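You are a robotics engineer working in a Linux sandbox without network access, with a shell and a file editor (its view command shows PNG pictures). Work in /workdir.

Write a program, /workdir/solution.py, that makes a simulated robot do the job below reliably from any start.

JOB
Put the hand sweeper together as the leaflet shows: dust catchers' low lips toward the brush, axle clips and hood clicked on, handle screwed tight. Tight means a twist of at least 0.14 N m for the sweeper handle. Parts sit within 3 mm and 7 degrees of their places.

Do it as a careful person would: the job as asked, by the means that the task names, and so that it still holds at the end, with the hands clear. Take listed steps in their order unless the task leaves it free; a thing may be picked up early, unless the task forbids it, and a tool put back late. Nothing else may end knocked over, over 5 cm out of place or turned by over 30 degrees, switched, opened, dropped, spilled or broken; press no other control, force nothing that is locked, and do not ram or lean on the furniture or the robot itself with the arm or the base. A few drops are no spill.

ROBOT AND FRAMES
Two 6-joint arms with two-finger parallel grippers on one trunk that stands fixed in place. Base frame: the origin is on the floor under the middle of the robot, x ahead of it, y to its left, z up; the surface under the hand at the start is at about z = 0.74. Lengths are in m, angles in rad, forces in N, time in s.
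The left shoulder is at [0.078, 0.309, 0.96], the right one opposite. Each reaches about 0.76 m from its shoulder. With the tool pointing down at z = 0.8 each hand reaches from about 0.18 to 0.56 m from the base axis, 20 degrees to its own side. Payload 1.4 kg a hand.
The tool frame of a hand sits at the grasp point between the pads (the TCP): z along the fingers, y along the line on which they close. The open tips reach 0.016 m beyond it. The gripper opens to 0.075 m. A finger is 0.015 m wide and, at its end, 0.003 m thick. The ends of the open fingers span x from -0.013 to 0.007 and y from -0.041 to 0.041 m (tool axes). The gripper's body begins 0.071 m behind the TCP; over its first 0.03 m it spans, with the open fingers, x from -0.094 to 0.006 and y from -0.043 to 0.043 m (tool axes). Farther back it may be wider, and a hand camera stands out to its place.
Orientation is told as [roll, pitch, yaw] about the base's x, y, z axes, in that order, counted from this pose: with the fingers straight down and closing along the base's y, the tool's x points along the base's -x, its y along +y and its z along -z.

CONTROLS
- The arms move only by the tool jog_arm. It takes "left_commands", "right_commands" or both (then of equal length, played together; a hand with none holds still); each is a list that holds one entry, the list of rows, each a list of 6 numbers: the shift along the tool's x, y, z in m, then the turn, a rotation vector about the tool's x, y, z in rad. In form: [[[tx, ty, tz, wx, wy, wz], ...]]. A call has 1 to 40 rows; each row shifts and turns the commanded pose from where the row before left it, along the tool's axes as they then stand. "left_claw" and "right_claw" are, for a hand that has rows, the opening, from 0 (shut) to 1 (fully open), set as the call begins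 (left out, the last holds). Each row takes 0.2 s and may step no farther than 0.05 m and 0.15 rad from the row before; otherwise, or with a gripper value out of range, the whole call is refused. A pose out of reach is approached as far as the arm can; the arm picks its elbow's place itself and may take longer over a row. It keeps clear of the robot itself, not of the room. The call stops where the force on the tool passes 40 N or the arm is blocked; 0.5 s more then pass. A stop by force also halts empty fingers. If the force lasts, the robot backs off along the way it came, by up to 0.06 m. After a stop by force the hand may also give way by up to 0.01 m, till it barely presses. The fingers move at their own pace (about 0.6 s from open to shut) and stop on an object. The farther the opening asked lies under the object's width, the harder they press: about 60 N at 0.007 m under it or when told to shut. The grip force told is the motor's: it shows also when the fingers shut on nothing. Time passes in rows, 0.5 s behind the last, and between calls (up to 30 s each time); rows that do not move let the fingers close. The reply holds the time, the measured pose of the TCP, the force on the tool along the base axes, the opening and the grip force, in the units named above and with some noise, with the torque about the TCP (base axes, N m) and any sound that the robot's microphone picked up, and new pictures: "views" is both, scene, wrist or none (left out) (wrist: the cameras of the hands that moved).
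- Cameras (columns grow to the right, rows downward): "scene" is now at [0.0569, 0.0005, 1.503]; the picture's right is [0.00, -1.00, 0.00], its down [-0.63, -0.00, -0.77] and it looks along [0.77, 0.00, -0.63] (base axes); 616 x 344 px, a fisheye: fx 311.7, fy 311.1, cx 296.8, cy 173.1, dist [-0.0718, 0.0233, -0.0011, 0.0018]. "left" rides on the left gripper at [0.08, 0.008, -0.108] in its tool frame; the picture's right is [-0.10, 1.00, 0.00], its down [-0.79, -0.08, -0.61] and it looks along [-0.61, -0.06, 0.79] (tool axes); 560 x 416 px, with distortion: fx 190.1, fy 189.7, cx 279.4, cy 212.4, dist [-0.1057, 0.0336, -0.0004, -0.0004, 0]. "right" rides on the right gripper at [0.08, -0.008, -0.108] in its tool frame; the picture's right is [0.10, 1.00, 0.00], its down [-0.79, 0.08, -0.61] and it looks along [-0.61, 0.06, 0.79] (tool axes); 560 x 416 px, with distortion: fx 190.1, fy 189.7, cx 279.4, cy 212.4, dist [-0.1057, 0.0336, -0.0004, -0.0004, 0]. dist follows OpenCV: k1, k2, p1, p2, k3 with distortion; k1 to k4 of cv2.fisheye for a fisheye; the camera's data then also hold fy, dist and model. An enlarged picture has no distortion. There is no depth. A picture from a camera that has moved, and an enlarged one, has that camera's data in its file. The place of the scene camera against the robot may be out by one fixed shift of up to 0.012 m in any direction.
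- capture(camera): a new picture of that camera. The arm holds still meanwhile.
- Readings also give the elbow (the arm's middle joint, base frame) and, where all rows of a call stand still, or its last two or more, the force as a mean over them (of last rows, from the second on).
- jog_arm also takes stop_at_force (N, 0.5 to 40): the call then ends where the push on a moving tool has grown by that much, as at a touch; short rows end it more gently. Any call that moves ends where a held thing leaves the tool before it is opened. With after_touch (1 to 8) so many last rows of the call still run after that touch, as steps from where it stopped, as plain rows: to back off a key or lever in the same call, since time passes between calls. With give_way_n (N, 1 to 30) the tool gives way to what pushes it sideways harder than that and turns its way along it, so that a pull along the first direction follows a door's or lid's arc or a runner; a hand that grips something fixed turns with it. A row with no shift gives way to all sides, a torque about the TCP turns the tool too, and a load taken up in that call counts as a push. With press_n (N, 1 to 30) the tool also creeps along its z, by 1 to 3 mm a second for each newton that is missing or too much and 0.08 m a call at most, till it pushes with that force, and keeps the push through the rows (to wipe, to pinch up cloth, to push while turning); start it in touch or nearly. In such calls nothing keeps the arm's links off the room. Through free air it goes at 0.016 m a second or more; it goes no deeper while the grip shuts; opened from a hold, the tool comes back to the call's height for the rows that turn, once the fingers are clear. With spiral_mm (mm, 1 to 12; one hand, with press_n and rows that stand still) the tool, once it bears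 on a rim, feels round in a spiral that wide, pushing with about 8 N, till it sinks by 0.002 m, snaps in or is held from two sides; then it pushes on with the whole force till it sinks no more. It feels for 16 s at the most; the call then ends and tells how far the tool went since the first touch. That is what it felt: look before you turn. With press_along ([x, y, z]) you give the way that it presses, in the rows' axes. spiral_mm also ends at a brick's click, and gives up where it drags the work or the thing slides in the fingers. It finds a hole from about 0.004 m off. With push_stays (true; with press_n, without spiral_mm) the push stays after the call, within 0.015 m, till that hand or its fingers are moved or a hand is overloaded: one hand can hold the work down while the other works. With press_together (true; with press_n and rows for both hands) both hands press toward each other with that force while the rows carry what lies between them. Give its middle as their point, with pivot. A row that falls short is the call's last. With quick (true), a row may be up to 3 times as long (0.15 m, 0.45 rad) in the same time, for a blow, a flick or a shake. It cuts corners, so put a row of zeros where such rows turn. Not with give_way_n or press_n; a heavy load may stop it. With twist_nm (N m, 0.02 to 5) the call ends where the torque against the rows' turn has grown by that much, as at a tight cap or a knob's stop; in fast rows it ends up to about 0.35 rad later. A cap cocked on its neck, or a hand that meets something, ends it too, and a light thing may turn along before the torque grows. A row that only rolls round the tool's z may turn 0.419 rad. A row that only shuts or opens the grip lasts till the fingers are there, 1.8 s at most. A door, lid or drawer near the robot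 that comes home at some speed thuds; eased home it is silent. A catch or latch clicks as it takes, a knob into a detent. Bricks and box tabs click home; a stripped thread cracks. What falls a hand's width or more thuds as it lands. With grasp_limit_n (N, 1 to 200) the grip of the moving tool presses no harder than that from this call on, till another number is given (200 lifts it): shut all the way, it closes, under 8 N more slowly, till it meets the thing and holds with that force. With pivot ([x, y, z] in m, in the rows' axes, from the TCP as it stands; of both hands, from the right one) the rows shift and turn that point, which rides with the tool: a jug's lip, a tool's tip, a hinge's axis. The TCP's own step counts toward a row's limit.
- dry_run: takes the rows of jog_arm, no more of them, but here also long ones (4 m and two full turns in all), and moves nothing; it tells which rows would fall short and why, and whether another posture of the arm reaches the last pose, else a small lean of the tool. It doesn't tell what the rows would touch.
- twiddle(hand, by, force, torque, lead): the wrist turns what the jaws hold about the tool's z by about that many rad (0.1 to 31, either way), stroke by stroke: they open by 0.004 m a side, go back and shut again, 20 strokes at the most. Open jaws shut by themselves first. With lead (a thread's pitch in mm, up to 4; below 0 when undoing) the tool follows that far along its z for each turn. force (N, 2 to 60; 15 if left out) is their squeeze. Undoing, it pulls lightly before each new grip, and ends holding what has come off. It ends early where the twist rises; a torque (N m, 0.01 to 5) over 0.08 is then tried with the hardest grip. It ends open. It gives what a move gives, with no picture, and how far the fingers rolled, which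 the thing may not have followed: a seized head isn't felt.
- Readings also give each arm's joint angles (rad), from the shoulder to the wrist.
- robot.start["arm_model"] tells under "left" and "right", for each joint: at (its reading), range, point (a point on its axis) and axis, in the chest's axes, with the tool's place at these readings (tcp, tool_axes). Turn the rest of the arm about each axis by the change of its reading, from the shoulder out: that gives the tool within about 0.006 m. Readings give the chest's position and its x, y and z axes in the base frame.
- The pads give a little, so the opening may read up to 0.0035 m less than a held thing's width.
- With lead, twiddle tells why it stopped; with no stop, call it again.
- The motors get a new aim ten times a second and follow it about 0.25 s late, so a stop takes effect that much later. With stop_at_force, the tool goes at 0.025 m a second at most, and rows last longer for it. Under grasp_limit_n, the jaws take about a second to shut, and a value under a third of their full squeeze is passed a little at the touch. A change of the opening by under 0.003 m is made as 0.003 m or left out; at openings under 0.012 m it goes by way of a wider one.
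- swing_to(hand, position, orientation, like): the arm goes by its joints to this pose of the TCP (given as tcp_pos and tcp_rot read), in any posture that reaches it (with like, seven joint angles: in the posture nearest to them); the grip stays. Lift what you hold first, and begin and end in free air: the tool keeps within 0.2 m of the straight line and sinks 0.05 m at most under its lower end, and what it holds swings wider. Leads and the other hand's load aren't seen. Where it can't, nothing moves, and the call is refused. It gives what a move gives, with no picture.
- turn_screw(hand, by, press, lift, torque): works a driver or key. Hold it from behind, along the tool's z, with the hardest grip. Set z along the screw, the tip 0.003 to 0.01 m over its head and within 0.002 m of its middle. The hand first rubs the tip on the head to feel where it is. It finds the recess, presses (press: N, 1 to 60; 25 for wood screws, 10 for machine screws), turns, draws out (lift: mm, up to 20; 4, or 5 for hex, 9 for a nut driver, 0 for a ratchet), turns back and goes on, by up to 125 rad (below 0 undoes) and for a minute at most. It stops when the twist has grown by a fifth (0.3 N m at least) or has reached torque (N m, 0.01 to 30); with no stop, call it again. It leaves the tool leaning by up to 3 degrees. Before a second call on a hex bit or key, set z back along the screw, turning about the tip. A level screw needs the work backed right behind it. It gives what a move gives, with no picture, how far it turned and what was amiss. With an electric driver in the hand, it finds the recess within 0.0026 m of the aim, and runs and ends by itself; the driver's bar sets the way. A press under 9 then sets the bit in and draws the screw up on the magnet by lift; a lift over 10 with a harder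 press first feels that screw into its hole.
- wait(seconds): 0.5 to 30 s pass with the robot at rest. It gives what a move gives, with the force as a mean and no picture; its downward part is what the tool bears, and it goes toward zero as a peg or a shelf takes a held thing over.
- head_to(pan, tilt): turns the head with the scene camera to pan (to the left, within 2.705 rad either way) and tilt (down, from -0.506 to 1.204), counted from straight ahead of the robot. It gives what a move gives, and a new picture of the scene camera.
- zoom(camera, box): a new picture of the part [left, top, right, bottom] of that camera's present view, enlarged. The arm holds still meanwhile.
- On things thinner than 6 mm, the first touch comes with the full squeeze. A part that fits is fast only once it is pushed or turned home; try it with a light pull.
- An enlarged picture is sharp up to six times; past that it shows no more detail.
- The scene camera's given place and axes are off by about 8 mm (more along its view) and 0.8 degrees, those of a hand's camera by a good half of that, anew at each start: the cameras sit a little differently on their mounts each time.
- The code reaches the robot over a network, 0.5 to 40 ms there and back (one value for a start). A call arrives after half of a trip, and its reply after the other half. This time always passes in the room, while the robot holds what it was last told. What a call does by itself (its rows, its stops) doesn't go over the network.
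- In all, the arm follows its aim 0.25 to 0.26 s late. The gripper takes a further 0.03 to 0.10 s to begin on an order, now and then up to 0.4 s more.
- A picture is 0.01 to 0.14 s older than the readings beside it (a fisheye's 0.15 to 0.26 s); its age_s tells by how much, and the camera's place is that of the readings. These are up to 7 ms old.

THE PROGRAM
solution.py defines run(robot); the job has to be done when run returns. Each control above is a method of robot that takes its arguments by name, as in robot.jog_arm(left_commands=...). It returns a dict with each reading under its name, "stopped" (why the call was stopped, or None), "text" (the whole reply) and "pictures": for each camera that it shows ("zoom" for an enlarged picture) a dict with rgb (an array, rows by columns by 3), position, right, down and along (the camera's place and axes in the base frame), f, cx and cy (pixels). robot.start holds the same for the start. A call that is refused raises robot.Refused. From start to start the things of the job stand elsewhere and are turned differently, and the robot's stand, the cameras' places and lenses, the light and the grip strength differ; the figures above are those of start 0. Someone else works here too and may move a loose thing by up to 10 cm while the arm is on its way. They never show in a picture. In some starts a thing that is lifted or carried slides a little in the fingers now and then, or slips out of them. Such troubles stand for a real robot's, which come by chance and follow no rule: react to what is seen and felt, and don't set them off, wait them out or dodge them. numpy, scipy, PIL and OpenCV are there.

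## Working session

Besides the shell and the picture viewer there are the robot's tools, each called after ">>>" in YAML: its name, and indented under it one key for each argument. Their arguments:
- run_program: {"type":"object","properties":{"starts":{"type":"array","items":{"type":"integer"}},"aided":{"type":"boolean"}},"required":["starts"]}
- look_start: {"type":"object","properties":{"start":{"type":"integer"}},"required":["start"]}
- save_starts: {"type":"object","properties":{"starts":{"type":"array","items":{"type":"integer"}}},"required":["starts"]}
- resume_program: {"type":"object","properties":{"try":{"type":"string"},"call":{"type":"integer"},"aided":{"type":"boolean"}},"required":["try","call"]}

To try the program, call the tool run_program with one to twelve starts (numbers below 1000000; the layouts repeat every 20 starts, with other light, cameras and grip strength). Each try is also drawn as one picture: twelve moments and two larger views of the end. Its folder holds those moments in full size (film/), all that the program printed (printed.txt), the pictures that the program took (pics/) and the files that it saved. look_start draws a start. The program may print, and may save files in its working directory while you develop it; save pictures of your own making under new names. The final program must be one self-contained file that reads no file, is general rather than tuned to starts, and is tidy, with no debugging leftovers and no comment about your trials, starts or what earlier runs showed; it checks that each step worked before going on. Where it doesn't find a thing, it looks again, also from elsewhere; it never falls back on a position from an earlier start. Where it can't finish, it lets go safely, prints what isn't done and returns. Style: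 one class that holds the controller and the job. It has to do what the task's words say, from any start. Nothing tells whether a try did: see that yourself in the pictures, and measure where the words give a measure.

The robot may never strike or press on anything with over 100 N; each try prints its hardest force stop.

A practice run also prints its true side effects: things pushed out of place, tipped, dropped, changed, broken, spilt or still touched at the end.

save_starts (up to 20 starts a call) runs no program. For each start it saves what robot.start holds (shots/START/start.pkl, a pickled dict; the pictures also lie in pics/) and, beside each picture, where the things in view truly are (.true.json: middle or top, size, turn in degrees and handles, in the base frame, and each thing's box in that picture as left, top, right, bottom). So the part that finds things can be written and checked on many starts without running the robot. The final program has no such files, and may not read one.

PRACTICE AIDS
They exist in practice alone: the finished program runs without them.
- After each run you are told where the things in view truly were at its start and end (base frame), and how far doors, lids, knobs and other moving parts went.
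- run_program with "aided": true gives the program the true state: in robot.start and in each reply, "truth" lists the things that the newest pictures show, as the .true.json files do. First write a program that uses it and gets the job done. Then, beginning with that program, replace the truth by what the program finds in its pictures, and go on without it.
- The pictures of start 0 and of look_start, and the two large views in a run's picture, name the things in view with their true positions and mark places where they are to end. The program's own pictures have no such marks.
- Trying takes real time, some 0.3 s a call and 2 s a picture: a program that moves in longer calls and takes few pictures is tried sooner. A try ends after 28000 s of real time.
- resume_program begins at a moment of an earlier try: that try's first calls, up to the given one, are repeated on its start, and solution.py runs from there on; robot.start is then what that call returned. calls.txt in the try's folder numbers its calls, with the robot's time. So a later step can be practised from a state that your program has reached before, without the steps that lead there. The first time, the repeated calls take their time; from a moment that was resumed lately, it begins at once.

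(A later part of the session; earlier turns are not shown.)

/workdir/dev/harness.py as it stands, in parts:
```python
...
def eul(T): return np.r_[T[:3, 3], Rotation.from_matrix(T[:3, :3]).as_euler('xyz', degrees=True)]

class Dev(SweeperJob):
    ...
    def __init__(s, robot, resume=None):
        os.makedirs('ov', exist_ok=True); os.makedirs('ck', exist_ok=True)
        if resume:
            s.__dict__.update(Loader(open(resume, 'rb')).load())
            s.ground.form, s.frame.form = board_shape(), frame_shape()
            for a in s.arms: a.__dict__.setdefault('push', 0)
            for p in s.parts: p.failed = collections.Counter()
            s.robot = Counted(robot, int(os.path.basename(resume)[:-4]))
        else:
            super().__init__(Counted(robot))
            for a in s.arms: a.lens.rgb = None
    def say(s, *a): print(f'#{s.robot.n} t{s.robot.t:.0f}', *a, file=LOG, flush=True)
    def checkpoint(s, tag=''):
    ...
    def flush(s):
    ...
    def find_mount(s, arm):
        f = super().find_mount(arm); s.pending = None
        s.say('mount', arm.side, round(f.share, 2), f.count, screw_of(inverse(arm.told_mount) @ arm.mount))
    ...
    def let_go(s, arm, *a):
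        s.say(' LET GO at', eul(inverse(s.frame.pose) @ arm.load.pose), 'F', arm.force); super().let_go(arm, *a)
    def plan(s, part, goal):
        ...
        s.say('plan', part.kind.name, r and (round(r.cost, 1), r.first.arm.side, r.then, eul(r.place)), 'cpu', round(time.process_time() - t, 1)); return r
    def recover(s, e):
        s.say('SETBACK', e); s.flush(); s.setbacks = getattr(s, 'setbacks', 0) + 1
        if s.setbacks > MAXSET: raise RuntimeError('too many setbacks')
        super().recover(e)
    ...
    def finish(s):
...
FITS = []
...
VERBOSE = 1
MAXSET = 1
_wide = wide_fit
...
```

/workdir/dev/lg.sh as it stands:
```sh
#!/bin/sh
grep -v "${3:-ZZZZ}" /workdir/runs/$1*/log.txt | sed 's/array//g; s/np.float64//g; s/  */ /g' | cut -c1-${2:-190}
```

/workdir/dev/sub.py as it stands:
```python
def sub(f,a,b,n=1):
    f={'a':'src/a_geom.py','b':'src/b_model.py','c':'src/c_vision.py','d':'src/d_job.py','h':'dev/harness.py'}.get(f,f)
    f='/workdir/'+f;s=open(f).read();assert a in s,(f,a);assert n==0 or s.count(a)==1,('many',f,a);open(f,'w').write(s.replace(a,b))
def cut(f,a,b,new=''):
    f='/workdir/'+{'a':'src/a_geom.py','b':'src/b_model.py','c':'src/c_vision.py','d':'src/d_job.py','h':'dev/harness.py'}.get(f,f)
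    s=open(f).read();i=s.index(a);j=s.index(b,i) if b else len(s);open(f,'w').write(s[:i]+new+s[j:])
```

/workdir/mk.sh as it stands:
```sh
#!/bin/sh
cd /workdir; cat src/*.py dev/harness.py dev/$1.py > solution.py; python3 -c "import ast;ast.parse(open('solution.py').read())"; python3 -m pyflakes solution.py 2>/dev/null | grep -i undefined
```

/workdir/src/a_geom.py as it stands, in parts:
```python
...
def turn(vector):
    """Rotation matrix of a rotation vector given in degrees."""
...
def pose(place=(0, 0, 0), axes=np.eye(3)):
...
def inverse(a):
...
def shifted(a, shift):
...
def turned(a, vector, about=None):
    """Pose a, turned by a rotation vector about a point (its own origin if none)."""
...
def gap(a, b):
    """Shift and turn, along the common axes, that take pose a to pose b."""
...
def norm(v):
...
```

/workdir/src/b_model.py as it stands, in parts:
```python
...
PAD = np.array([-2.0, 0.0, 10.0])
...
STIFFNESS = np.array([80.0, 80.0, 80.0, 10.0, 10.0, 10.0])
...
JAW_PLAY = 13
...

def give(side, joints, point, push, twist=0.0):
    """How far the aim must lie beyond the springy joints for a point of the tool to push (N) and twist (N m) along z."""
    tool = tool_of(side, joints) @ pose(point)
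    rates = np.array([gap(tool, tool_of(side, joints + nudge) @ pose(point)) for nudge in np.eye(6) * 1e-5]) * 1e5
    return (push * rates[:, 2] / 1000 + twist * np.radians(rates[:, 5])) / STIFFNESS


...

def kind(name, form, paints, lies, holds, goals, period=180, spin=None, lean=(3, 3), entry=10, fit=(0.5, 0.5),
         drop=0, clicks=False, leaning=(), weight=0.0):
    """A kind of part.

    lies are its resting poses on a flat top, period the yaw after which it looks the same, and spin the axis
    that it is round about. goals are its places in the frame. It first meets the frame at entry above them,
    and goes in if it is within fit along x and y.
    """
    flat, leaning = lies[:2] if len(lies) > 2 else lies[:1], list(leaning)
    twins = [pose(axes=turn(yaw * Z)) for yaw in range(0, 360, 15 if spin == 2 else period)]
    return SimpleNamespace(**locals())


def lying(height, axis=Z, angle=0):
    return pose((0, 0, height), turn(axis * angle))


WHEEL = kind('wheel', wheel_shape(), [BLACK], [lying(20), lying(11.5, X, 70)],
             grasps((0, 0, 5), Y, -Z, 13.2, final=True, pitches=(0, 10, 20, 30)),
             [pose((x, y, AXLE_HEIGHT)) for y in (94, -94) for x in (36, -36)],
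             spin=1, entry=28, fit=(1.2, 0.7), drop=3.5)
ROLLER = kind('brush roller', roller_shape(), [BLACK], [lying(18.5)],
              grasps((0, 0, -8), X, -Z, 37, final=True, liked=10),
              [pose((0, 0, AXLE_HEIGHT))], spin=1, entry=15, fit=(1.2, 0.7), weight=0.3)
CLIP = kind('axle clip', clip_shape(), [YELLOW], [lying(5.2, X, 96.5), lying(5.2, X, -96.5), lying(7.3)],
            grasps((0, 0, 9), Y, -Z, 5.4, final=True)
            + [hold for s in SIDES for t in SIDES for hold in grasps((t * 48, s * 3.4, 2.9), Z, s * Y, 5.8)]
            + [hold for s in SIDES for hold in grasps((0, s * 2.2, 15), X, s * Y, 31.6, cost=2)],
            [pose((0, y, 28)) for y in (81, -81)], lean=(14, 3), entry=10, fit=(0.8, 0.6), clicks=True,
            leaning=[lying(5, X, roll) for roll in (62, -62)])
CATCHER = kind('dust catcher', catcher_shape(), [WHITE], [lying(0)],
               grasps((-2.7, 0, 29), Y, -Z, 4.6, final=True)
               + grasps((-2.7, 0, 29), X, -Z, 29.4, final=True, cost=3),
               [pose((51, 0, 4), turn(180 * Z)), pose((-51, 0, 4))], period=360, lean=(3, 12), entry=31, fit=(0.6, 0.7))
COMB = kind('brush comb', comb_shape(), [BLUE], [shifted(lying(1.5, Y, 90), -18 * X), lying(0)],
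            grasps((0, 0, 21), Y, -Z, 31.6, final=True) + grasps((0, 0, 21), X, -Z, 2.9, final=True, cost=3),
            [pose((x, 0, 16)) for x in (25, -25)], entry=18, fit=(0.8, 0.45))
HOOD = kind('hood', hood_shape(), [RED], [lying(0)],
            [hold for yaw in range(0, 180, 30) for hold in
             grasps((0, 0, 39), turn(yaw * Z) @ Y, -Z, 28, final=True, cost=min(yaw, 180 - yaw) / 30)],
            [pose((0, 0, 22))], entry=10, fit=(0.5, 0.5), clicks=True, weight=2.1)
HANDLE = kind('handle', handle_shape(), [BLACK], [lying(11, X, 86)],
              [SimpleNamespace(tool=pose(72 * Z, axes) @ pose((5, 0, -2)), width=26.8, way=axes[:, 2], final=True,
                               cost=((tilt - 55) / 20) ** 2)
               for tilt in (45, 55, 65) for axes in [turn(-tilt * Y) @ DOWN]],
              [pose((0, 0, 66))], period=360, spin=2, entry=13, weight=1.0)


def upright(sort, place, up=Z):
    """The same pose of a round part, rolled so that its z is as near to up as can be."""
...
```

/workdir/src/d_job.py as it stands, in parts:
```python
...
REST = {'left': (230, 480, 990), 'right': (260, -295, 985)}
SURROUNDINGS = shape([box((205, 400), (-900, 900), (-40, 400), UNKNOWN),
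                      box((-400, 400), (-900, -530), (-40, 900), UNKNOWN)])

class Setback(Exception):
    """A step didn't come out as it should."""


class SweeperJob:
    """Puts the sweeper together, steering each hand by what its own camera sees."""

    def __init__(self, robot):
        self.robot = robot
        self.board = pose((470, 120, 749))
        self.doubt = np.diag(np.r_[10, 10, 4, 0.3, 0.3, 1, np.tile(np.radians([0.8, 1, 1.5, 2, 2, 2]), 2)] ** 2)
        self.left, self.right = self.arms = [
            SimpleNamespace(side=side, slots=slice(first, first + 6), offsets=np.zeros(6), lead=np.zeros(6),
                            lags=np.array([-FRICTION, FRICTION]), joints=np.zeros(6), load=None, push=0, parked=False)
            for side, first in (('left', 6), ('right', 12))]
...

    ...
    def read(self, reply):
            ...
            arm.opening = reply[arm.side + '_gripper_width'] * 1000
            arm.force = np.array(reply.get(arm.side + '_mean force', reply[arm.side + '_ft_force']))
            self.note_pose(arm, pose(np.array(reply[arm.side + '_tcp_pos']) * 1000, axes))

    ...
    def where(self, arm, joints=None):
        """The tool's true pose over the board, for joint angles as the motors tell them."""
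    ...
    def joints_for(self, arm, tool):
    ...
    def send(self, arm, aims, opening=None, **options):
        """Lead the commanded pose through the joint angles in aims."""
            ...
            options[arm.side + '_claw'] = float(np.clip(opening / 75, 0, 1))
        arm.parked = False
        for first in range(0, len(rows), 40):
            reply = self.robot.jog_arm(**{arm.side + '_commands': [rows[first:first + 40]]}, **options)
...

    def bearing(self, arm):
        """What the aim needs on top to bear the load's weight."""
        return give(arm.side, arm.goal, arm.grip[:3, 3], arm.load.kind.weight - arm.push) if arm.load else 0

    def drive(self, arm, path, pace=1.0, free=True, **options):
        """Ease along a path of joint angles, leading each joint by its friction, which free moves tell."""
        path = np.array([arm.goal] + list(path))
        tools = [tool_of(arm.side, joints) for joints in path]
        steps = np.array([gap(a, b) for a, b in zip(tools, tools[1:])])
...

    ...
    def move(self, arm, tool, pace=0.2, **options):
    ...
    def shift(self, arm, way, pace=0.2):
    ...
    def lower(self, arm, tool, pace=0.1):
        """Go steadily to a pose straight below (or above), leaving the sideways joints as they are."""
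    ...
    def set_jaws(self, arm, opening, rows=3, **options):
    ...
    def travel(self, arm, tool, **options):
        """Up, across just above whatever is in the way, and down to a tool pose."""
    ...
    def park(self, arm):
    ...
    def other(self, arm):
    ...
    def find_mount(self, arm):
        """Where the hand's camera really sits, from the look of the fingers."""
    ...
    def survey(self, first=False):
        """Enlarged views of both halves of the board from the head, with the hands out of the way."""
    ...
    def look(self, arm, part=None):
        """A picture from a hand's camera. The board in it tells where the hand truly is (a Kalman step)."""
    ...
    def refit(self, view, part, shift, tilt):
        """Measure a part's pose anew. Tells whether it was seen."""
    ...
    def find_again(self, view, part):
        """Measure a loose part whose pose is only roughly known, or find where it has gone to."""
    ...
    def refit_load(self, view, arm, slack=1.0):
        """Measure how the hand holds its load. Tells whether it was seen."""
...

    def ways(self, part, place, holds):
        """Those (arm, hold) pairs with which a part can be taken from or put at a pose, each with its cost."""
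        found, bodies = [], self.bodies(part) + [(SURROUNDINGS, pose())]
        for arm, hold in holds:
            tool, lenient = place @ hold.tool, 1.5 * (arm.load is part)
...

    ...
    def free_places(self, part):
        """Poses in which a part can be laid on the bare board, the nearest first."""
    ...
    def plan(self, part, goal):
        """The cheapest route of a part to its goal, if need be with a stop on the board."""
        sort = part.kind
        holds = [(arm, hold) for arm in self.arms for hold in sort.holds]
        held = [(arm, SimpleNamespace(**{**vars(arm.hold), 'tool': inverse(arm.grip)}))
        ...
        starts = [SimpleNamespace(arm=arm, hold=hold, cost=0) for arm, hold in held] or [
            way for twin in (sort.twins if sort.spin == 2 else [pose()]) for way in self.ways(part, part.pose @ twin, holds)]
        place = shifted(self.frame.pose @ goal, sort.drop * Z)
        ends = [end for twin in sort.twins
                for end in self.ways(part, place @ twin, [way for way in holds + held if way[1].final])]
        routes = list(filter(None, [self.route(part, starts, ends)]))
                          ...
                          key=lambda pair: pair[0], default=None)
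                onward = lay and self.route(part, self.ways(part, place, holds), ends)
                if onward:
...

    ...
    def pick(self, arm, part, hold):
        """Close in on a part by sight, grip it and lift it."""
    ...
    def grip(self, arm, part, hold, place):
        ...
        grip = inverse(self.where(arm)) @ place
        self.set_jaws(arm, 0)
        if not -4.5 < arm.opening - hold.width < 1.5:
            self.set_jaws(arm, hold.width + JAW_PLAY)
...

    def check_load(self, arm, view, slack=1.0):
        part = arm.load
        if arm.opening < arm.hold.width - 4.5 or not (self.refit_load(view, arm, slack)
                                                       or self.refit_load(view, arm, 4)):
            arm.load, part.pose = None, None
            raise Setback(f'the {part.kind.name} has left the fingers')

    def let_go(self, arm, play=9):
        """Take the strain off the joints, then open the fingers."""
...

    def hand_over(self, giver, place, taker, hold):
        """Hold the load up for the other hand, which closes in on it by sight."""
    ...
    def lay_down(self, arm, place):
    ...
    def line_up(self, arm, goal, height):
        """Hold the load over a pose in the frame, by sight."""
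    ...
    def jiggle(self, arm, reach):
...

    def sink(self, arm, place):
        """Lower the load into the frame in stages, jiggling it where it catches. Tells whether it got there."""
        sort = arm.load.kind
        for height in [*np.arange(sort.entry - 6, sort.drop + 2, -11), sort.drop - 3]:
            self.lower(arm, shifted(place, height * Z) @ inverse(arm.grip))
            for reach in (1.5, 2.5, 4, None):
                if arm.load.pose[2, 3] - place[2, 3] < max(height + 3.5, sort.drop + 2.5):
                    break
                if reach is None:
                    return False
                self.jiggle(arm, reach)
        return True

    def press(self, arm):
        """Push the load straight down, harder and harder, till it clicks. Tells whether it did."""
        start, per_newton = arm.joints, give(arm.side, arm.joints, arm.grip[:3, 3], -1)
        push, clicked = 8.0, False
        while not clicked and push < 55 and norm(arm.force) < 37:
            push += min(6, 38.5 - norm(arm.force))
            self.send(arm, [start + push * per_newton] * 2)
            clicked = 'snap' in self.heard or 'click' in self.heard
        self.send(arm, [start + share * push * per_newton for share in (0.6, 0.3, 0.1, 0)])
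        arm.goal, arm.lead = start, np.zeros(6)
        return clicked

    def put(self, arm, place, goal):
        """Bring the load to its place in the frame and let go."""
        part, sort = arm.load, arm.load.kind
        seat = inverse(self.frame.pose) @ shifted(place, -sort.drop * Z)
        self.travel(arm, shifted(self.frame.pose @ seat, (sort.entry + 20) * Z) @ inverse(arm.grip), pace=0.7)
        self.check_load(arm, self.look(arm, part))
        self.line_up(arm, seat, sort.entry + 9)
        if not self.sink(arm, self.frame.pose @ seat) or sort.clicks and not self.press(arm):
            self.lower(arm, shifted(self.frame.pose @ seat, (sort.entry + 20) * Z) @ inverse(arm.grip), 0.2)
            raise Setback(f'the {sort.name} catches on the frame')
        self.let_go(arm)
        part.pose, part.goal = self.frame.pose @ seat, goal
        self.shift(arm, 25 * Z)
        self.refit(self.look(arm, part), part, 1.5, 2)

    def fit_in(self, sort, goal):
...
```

```bash
cd /workdir && dev/lg.sh 026 150 "back \|look right"; grep back runs/026*/log.txt | sed -n '1p;5p;15p;25p' | cut -c1-150
```

```text
#356 t498 turned 0 [-2.3 -4.6 2.4] [0.06, -0.1, 0.04] 59.8 [41.23 -1.18 73.3 0.09 0.08 10.14] op 26.1
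#359 t500 refit handle [(0.69, 129)] [40.05 0.18 72.73 -0.1 -0.01 -0.05] by [ 0.02 0.07 -0.14 -0.11 0.03 -0. ]
#362 t510 turned 1 [-3.4 -5. 1.1] [0.03, 0.05, 0.05] 13.6 [37.56 -0.75 70.98 0.09 0.49 10.36] op 26.5
#367 t522 turned 2 [-6.1 -8.5 0.7] [0.09, 0.12, 0.08] 15.6 [37.93 -0.45 70.58 0.06 0.61 10.19] op 26.1
#372 t535 turned 3 [-3.1 -5.5 1.1] [0.11, 0.01, 0.08] 12.5 [38.8 -0.47 70.89 -0.05 0.49 10.06] op 26.5
#377 t547 turned 4 [-2.7 -5.1 0.8] [-0.02, 0.03, 0.08] 16.0 [39.93 -0.43 72.08 0.13 0.19 10.23] op 26.5
#380 t549 refit handle [(0.66, 131)] [40.04 0.18 70.81 -0.13 -0.08 -0.05] by [ 0. 0.07 -0.46 -0.14 -0.04 -0. ]
#383 t560 turned 5 [-3.9 -5.5 0.5] [0.15, -0.11, 0.04] 14.9 [39.43 0.01 71.8 -0.04 0.38 9.95] op 26.1
#388 t572 turned 6 [-1.5 -3.5 0.8] [0.07, 0.01, 0.09] 15.3 [37.81 -0.26 72.5 0.02 0.61 10.05] op 26.5
#393 t584 turned 7 [-3.4 -5.3 0.8] [0.09, -0.1, 0.03] 15.4 [38.87 -0.16 71.5 0.01 0.49 9.99] op 26.1
#398 t596 turned 8 [-4. -6.4 0.5] [0.15, -0.12, 0.06] 14.1 [39.08 0.03 71.1 -0.06 0.5 9.9 ] op 26.1
#401 t598 refit handle [(0.7, 130)] [40.01 0.22 68.85 -0.14 -0.07 -0.05] by [-0.03 0.1 -0.82 -0.16 -0.04 -0. ]
#404 t609 turned 9 [-3.4 -4.9 1.3] [0.13, -0.06, 0.08] 12.7 [39.21 0.33 72.52 -0.09 0.22 10.07] op 26.5
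#409 t622 turned 10 [-3.7 -5.3 0.8] [0.05, -0.06, 0.06] 12.4 [38.67 0.4 70.82 -0.06 0.33 9.82] op 26.5
#414 t634 turned 11 [-2.5 -6. 0.7] [0.02, -0.01, 0.05] 15.8 [38.67 0.17 70.93 -0.07 0.1 9.94] op 26.1
#419 t646 turned 12 [-2.4 -5.8 0.3] [0.06, -0.08, 0.09] 15.9 [38.33 0.07 70.13 -0.13 0.22 10.02] op 26.5
#422 t648 refit handle [(0.66, 132)] [40.03 0.23 66.84 -0.23 0.04 -0.05] by [-0.01 0.11 -1.23 -0.25 0.08 -0. ]
#423 t652 == checkpoint open
#425 t658 turned 13 [-2.6 -4.4 -0.3] [-0.02, 0.14, 0.06] 16.4 [39.62 0.1 71.23 -0.25 -0.15 9.86] op 26.1
#428 t660 refit handle [(0.7, 123)] [40.02 0.2 66.35 -0.24 -0.06 -0.05] by [-0.02 0.08 -1.32 -0.26 -0.02 -0. ]
#431 t671 turned 14 [-1.8 -4.3 1. ] [0.02, 0.04, 0.1] 15.0 [38.78 -0.02 69.65 -0.3 -0.03 10.17] op 26.1
#434 t673 refit handle [(0.71, 122)] [40.03 0.2 65.97 -0.25 -0.05 -0.05] by [-0.01 0.08 -1.3 -0.26 -0.02 -0. ]
#437 t684 turned 15 [-2.7 -5.6 0.8] [0.1, 0.03, 0.19] 10.5 [38.54 -0. 70.13 -0.41 0.28 10.72] op 26.5
#440 t685 refit handle [(0.7, 125)] [40.02 0.2 65.69 -0.24 -0.04 -0.05] by [-0.01 0.09 -1.18 -0.26 -0.01 -0. ]
#443 t696 turned 16 [ 1.5 -1.3 1.1] [0.02, 0.01, 0.22] 10.5 [38.35 -0.28 69.85 -0.32 0.5 10.48] op 26.5
#446 t698 refit handle [(0.69, 123)] [40.03 0.2 65.63 -0.26 -0.04 -0.05] by [-0.01 0.08 -0.84 -0.27 -0. -0. ]
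#449 t708 turned 17 [1.7 0.8 1. ] [0.07, 0.06, 0.27] 11.2 [37.65 -0.68 67.62 -0.57 0.58 10.75] op 26.5
#452 t710 refit handle [(0.71, 119)] [40.04 0.21 65.63 -0.27 0. -0.05] by [ 0.01 0.09 -0.44 -0.28 0.04 -0. ]
#453 t715 == checkpoint open
#455 t721 turned 18 [ 0.7 -1.8 2. ] [0.08, 0.16, 0.31] 11.8 [38.21 -0.44 68.49 -0.55 0.52 10.68] op 26.5
#458 t723 refit handle [(0.69, 121)] [40.07 0.19 65.61 -0.29 0. -0.05] by [ 0.03 0.07 -0.26 -0.3 0.04 -0. ]
#461 t734 turned 19 [-0.9 -6.8 1.3] [0.02, 0.14, 0.34] 15.1 [38.6 -0. 69.3 -0.46 0.52 10.6 ] op 26.5
#464 t735 refit handle [(0.68, 124)] [40.06 0.2 65.57 -0.29 0.01 -0.05] by [ 0.02 0.08 -0.3 -0.3 0.04 -0. ]
#467 t746 turned 20 [-2.2 -6.6 0.8] [0.16, 0.11, 0.29] 15.3 [38.71 -0.12 69.23 -0.61 0.58 10.36] op 26.5
#470 t748 refit handle [(0.66, 124)] [40.04 0.18 65.59 -0.28 -0.03 -0.05] by [ 0.01 0.06 -0.28 -0.29 0.01 -0. ]
#473 t759 turned 21 [-3.5 -9.3 1.3] [0.23, 0.1, 0.37] 17.2 [37.92 -0.49 67.77 -0.69 0.53 10.56] op 26.5
#476 t761 refit handle [(0.65, 121)] [40.06 0.16 65.59 -0.29 0. -0.05] by [ 0.02 0.04 -0.28 -0.31 0.04 -0. ]
#479 t771 turned 22 [-2.1 -5.5 1.5] [0.09, 0.06, 0.33] 16.5 [40.66 0.3 68.85 -0.64 0. 10.49] op 26.5
#482 t773 refit handle [(0.66, 123)] [40.05 0.15 65.6 -0.28 -0.02 -0.05] by [ 0.02 0.03 -0.27 -0.3 0.02 -0. ]
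#485 t784 turned 23 [-1.6 -6.6 1. ] [0.29, 0.15, 0.42] 21.3 [37.96 -0.37 68.16 -0.79 0.81 10.41] op 26.1
#488 t786 refit handle [(0.74, 109)] [40.05 0.2 65.58 -0.28 0. -0.05] by [ 0.02 0.08 -0.29 -0.29 0.04 -0. ]
#491 t796 turned 24 [-1.5 -6.4 0.1] [0.25, 0.22, 0.46] 28.9 [38.93 0.04 67.94 -0.74 0.69 10.75] op 26.1
#494 t798 refit handle [(0.68, 119)] [40.07 0.19 65.55 -0.29 0.01 -0.05] by [ 0.03 0.08 -0.32 -0.3 0.05 -0. ]
#497 t808 turned 25 [-1.7 -8.8 1.9] [0.31, 0.29, 0.63] 34.4 [43.55 1.25 67.69 -0.65 0.01 10.71] op 26.1
#500 t810 refit handle [(0.81, 77)] [40. 0.38 65.54 0.06 0. -0.05] by [-0.04 0.27 -0.33 0.04 0.04 0. ]
#503 t820 turned 26 [ 1.7 -4.6 -0.4] [0.07, 0.08, 0.85] 46.2 [44.83 2. 69.18 -0.76 0.03 12.11] op 25.7
#506 t822 refit handle [(0.69, 91)] [39.98 0.41 65.57 0.04 -0. -0.05] by [-0.06 0.29 -0.3 0.02 0.03 0. ]
#509 t827 cpu 11 offsets [([0.92, 0.11, 0.69, 2.83, 0.67, 4.37]), ([-0.14, 0.74, -0.28, 2.24, 1.81, 1.58])] board [458.59 152.07 746.66 0.05 0.44 1.01
#360 t504 back [-5.1 -4.  -0.1] [-0.03, -0.01, -0.08] 0.0 [40.92 -0.35 72.19 -0.1   0.13 79.55] op 39.0
#381 t553 back [-8.3 -5.5  0.2] [0.07, -0.03, -0.01] 0.1 [41.09  1.64 72.73 -0.18  0.   79.64] op 38.2
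#435 t677 back [-3.8 -2.4  0.3] [0.02, 0.01, 0.01] 0.0 [37.4   1.73 71.18 -0.23  0.37 79.92] op 38.2
#495 t802 back [-5.2 -4.2 -0.1] [0.04, -0.01, -0.04] 0.1 [35.78  4.5  68.78 -0.31  0.46 79.79] op 39.4
```

```bash
cd /workdir && cat > /tmp/p.py <<'E'
exec(open('/workdir/dev/sub.py').read())
cut('b','def kind(','def lying','''def kind(name, form, paints, lies, holds, goals, period=180, spin=None, lean=(3, 3), entry=10, drop=0,
         clicks=False, leaning=(), weight=0.0):
    """A kind of part.

    lies are its resting poses on a flat top, period the yaw after which it looks the same, and spin the axis
    that it is round about. goals are its places in the frame. It first meets the frame at entry above them,
    and is let go at drop above them.
    """
    flat, leaning = lies[:2] if len(lies) > 2 else lies[:1], list(leaning)
    twins = [pose(axes=turn(yaw * Z)) for yaw in range(0, 360, 15 if spin == 2 else period)]
    return SimpleNamespace(**locals())


''')
import re
s=open('/workdir/src/b_model.py').read()
s=re.sub(r", fit=\([0-9., ]*\)","",s);open('/workdir/src/b_model.py','w').write(s)
sub('b','''              [pose((0, 0, 66))], period=360, spin=2, entry=13, weight=1.0)
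''','''              [pose((0, 0, 65.8))], period=360, spin=2, entry=13, drop=7.3, weight=1.0)
LEAFLET = (WHEEL, ROLLER, CLIP, CATCHER, COMB, HOOD, HANDLE)
''')
sub('d','''            arm.force = np.array(''','''            arm.twist = reply[arm.side + '_wrist_torque'][2]
            arm.force = np.array(''')
sub('d','''        arm.parked = False
        for first''','''        for first''')
sub('d','''        path = np.array([arm.goal] + list(path))
''','''        path, arm.parked = np.array([arm.goal] + list(path)), False
''')
cut('d','    def bearing','    def drive','''    def bearing(self, arm):
        """What the aim needs on top to bear the load's weight and to push down as wanted."""
        point, weight = (arm.grip[:3, 3], arm.load.kind.weight) if arm.load else (PAD, 0)
        return give(arm.side, arm.goal, point, weight - arm.push) if weight or arm.push else 0

''')
sub('b','''def give(side, joints, point, push, twist=0.0):
    """How far the aim must lie beyond the springy joints for a point of the tool to push (N) and twist (N m) along z."""''','''def give(side, joints, point, push):
    """How far the aim must lie beyond the springy joints for a point of the tool to push upward (N)."""''')
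sub('b','''    return (push * rates[:, 2] / 1000 + twist * np.radians(rates[:, 5])) / STIFFNESS''','''    return push * rates[:, 2] / 1000 / STIFFNESS''')
sub('d','''        self.set_jaws(arm, 0)
        if not -4.5 < arm.opening - hold.width < 1.5:''','''        self.set_jaws(arm, 0, grasp_limit_n=200)
        if not holds(arm, hold):''')
sub('d','''class Setback(Exception):
    """A step didn't come out as it should."""
''','''class Setback(Exception):
    """A step didn't come out as it should."""


def holds(arm, hold):
    """Whether the fingers are as far apart as on a part in this hold."""
    return max(hold.width - 4.5, 0.3 * hold.width) < arm.opening < hold.width + 1.5
''')
sub('d','''        holds = [(arm, hold) for arm in self.arms for hold in sort.holds]''','''        pairs = [(arm, hold) for arm in self.arms for hold in sort.holds]''')
sub('d','''            way for twin in (sort.twins if sort.spin == 2 else [pose()]) for way in self.ways(part, part.pose @ twin, holds)]''','''            way for twin in (sort.twins if sort.spin == 2 else [pose()])
            for way in self.ways(part, part.pose @ twin, pairs)]''')
sub('d','''[way for way in holds + held if way[1].final])]''','''[pair for pair in pairs + held if pair[1].final])]''')
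sub('d','''self.ways(part, place, holds), ends)''','''self.ways(part, place, pairs), ends)''')
sub('d','''    def ways(self, part, place, holds):''','''    def ways(self, part, place, pairs):''')
sub('d','''        for arm, hold in holds:''','''        for arm, hold in pairs:''')
cut('d','    def check_load','    def let_go','''    def check_load(self, arm, view, slack=1.0):
        """Measure the load anew, as it may have slid or swung in the fingers."""
        part, grip = arm.load, arm.grip
        if not holds(arm, arm.hold) or not (self.refit_load(view, arm, slack) or self.refit_load(view, arm, 4)):
            arm.unsure = True
            raise Setback(f'the {part.kind.name} is not in the fingers as it was')

''')
sub('d','push=0, parked=False)','push=0,\n                            parked=False, unsure=False)')
sub('d','''        part, grip = arm.load, arm.grip
''','''        part = arm.load
''')
cut('d','    def sink',None,'''    def sink(self, arm, place):
        """Lower the load into the frame in stages, jiggling it where it catches. Tells whether it got there."""
        sort = arm.load.kind
        for height in [*np.arange(sort.entry - 6, sort.drop + 2, -11), sort.drop - 3]:
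            self.lower(arm, shifted(place, height * Z) @ inverse(arm.grip))
            if sort is HANDLE:
                arm.push = THREAD_PUSH
                self.drive(arm, [arm.goal], free=False)
            for reach in (1.5, 2.5, 4, None):
                if arm.load.pose[2, 3] - place[2, 3] < max(height + 3.5, sort.drop + 2.5):
                    break
                if reach is None:
                    return False
                self.jiggle(arm, reach)
        return True

    def press(self, arm):
        """Push the load straight down, harder and harder, till it clicks. Tells whether it did."""
        start, per_newton = arm.joints, give(arm.side, arm.joints, arm.grip[:3, 3], -1)
        push, clicked = 8.0, False
        while not clicked and push < 55 and norm(arm.force) < 37:
            push += min(6, 38.5 - norm(arm.force))
            self.send(arm, [start + push * per_newton] * 2)
            clicked = 'snap' in self.heard or 'click' in self.heard
        self.send(arm, [start + share * push * per_newton for share in (0.6, 0.3, 0.1, 0)])
        arm.goal, arm.lead = start, np.zeros(6)
        return clicked

    def swing(self, arm, tool, yaws, pace):
        """Take the hand round the boss, through a tool pose turned by each of yaws."""
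        path = [self.joints_for(arm, turned(tool, yaw * Z, self.frame.pose[:3, 3])) for yaw in yaws]
        self.drive(arm, path, pace, free=False)

    def put(self, arm, place, goal):
        """Bring the load to its place in the frame, let go, and see that it sits."""
        part, sort = arm.load, arm.load.kind
        seat = inverse(self.frame.pose) @ shifted(place, -sort.drop * Z)
        self.travel(arm, shifted(self.frame.pose @ seat, (sort.entry + 20) * Z) @ inverse(arm.grip), pace=0.7)
        self.check_load(arm, self.look(arm, part))
        self.line_up(arm, seat, sort.entry + 9)
        if not self.sink(arm, self.frame.pose @ seat) or sort.clicks and not self.press(arm):
            arm.push = 0
            self.lower(arm, shifted(self.frame.pose @ seat, (sort.entry + 20) * Z) @ inverse(arm.grip), 0.2)
            raise Setback(f'the {sort.name} catches on the frame')
        if sort is HANDLE:
            self.swing(arm, self.where(arm, arm.goal), range(-5, -31, -5), 0.5)
        self.let_go(arm)
        part.pose, part.goal = shifted(self.frame.pose @ seat, sort.drop * Z * (sort is HANDLE)), goal
        self.shift(arm, -45 * self.where(arm)[:3, 2] if sort is HANDLE else 25 * Z)
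        self.check_seat(self.look(arm, part), part)

    def check_seat(self, view, part):
        """See that a fitted part sits in its place; if not, it counts as loose again."""
        seat = part.pose
        seen = self.refit(view, part, 1.5, 2)
        miss = gap(seat, upright(part.kind, part.pose))
        if not seen or norm(miss[:3]) > 2.5 or norm(miss[3:]) > 5:
            part.goal = None
            self.find_again(view, part)
            raise Setback(f'the {part.kind.name} does not sit in its place')
        part.pose = seat

    def advance(self, sort, goal):
        """The next step in taking a part of this kind to a goal in the frame. Tells whether it is there."""
        loose = [arm.load for arm in self.arms if arm.load] or [
            part for part in self.parts if part.kind is sort and part.goal is None and part.pose is not None]
        routes = [(route, part) for part in loose[:2] for route in [self.plan(part, goal)] if route]
        if not routes:
            for arm in self.arms:
                arm.unsure = bool(arm.load)
            for part in loose:
                part.pose = part.pose if part.stands or any(arm.load is part for arm in self.arms) else None
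            raise Setback(f'no {sort.name} is found within reach')
        route, part = min(routes, key=lambda pair: pair[0].cost)
        arm = route.first.arm
        if arm.load is None:
            part.pose = route.first.place
            self.pick(arm, part, route.first.hold)
        elif route.then == 'pass':
            self.hand_over(arm, route.place, route.taker.arm, route.taker.hold)
        elif route.then == 'lay':
            self.lay_down(arm, route.place)
        else:
            self.put(arm, route.place, goal)
        return part.goal is goal

    def widest_stroke(self, part):
        """The arm, the hold and the yaws, clockwise from above, of the widest easy stroke on the standing handle."""
        yaws, choices = np.arange(170, -171, -10), []
        for arm, hold in itertools.product(self.arms, [hold for hold in HANDLE.holds if hold.final]):
            costs = [min([way.cost for way in self.ways(part, shifted(self.frame.pose @ part.goal, 3 * Z)
                                                        @ pose(axes=turn(yaw * Z)), [(arm, hold)])], default=99)
                     for yaw in yaws]
            choices += [(max(costs[first:first + count]) - 0.8 * count, arm, hold, yaws[first:first + count])
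                        for count in range(3, 14) for first in range(len(yaws) - count)]
        cost, *stroke = min(choices, key=lambda choice: choice[0])
        if cost > 50:
            raise Setback('no hand can turn the handle')
        return stroke

    def tighten(self, part):
        """Screw the handle down stroke by stroke, with a grip that slips at a safe twist. Tells whether it is tight."""
        arm, arm.hold, yaws = self.widest_stroke(part)
        self.park(self.other(arm))
        tool = shifted(self.frame.pose @ part.goal, 3 * Z) @ arm.hold.tool
        first = turned(tool, yaws[0] * Z, self.frame.pose[:3, 3])
        self.travel(arm, shifted(first, -55 * first[:3, 2]), opening=arm.hold.width + JAW_PLAY)
        for back in (25, 0):
            self.look(arm, part)
            self.move(arm, shifted(first, -back * first[:3, 2]), 0.3)
        squeeze, twists = THREAD_SQUEEZE, []
        while len(twists) * (yaws[0] - yaws[-1]) < 1800 and squeeze < 60:
            self.set_jaws(arm, 0, 1, grasp_limit_n=squeeze)
            if not holds(arm, arm.hold):
                raise Setback('the fingers missed the handle')
            arm.push = THREAD_PUSH
            self.swing(arm, tool, yaws[1:], 0.7)
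            twists.append(arm.twist)
            self.let_go(arm, JAW_PLAY)
            before = part.pose[2, 3]
            self.refit(self.look(arm, part), part, (0.5, 0.5, 2), 0.5)
            down = (inverse(self.frame.pose @ part.goal) @ part.pose)[2, 3] < 1.2
            if down and twists[-1] > min(twists[0], 0.15) + 1.7 * TIGHT:
                self.shift(arm, -55 * self.where(arm)[:3, 2], 0.4)
                return True
            squeeze += 8 * (before - part.pose[2, 3] < 0.15 and down or twists[-1] > twists[0] + TIGHT)
            self.swing(arm, tool, yaws[-2::-1], 0.9)
        raise Setback('the handle does not come tight')

    def recover(self):
        """Get back to a known state: empty hands clear, a doubtful load put down, and lost parts found."""
        for arm in self.arms:
            arm.push = 0
            if arm.load and (arm.unsure or not holds(arm, arm.hold)):
                part, arm.unsure = arm.load, False
                if arm.opening > 1:
                    self.set_down(arm)
                arm.load, part.pose = None, None
        for arm in self.arms:
            if not arm.load and not arm.parked:
                self.shift(arm, -40 * self.where(arm)[:3, 2], 0.4)
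                self.park(arm)
        if any(part.pose is None for part in self.parts) and not any(arm.load for arm in self.arms):
            self.spot_missing(self.survey())

    def set_down(self, arm):
        """Lower a load whose pose is in doubt onto the bare board, and let go."""
        part = arm.load
        places = (place for place in self.free_places(part) if self.ways(part, place, [(arm, arm.hold)]))
        place = next(places, None)
        if place is not None:
            self.travel(arm, shifted(place, 40 * Z) @ arm.hold.tool, pace=0.7)
            self.move(arm, shifted(place, 3 * Z) @ arm.hold.tool, 0.15, free=False)
        self.let_go(arm, 20)

    def insist(self, step, *details):
        """Repeat a step till it tells that it is done, recovering from setbacks."""
        setbacks, shaken = 0, False
        for _ in range(30):
            try:
                if shaken:
                    self.recover()
                shaken = False
                if step(*details):
                    return
            except Setback:
                setbacks, shaken = setbacks + 1, True
                if setbacks > MOST_SETBACKS:
                    raise
        raise Setback('the steps lead nowhere')

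    def get_ready(self):
        self.spot_missing(self.survey(first=True))
        for arm in self.arms:
            self.find_mount(arm)
        return True

    def assemble(self):
        for sort in LEAFLET:
            for goal in sort.goals:
                if not any(part.goal is goal for part in self.parts):
                    self.insist(self.advance, sort, goal)
        self.insist(self.tighten, next(part for part in self.parts if part.kind is HANDLE))

    def run(self):
        try:
            self.insist(self.get_ready)
            self.assemble()
            print('The sweeper is put together.')
        except (Setback, self.robot.Refused) as trouble:
            left = [part.kind.name for part in self.parts if part.goal is None] or ['tightening the handle']
            print(f"Not done: {', '.join(left)} ({trouble}).")
        for arm in self.arms:
            try:
                if arm.load:
                    self.set_down(arm)
                self.park(arm)
            except (Setback, self.robot.Refused) as trouble:
                print(f'The {arm.side} hand is not clear: {trouble}.')
''')
sub('d','''SURROUNDINGS =''','''TIGHT = 0.14
THREAD_PUSH = 2.5
THREAD_SQUEEZE = 22
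MOST_SETBACKS = 8
SURROUNDINGS =''')
sub('d',"arm, arm.hold, yaws = self.widest_stroke(part)","arm, hold, yaws = self.widest_stroke(part)\n        arm.hold = hold")
# harness
cut('h','    def recover(s, e):','    def press','''    def recover(s):
        s.flush(); s.checkpoint('recover'); super().recover()
    def insist(s, step, *d):
        def logged(*d):
            try: return step(*d)
            except Setback as e:
                s.say('SETBACK', e); s.setbacks = getattr(s, 'setbacks', 0) + 1
                if s.setbacks > MAXSET: raise RuntimeError('too many setbacks')
                raise
        super().insist(logged, *d); s.checkpoint(d[0].name if d and hasattr(d[0], 'name') else '')
    def spot_missing(s, views):
        lost = [p for p in s.parts if p.pose is None]; FITS.clear(); super().spot_missing(views)
        s.say('spotted', [(p.kind.name, None if p.pose is None else eul(p.pose)) for p in lost])
    def swing(s, arm, tool, yaws, pace):
        super().swing(arm, tool, yaws, pace); s.say(' swing', arm.side, yaws[0], yaws[-1], 'twist', arm.twist, 'F', arm.force, 'op', round(arm.opening, 1), s.robot.last[arm.side + '_finger_force'])
''')
sub('h','''        s.say(' LET GO at', eul(inverse(s.frame.pose) @ arm.load.pose), 'F', arm.force); super().let_go(arm, *a)''','''        if arm.load: s.say(' LET GO at', eul(inverse(s.frame.pose) @ arm.load.pose), 'F', arm.force)
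        super().let_go(arm, *a)''')
sub('h',"a.__dict__.setdefault('push', 0)","a.__dict__.setdefault('push', 0); a.__dict__.setdefault('unsure', False)")
sub('h','MAXSET = 1','MAXSET = 4')
sub('h',"        f = super().find_mount(arm); s.pending = None","        f = super().find_mount(arm); s.pending = None")
E
python3 /tmp/p.py; cat > dev/t1.py <<'E'
def run(robot):
    j=Dev(robot)
    try:j.run()
    finally:j.finish()
E
cat > dev/go.sh <<'E'
#!/bin/sh
# go.sh run ck : continue the job from a checkpoint
cd /workdir; cat > dev/t2.py <<F
def run(robot):
    j=Dev(robot,'/workdir/runs/$1/ck/$2.pkl')
    try:
        ${3:-pass}
        j.assemble()
        for a in j.arms:j.park(a)
    finally:j.finish()
F
./mk.sh t2
E
./mk.sh t1
```

```text
(no output)
```

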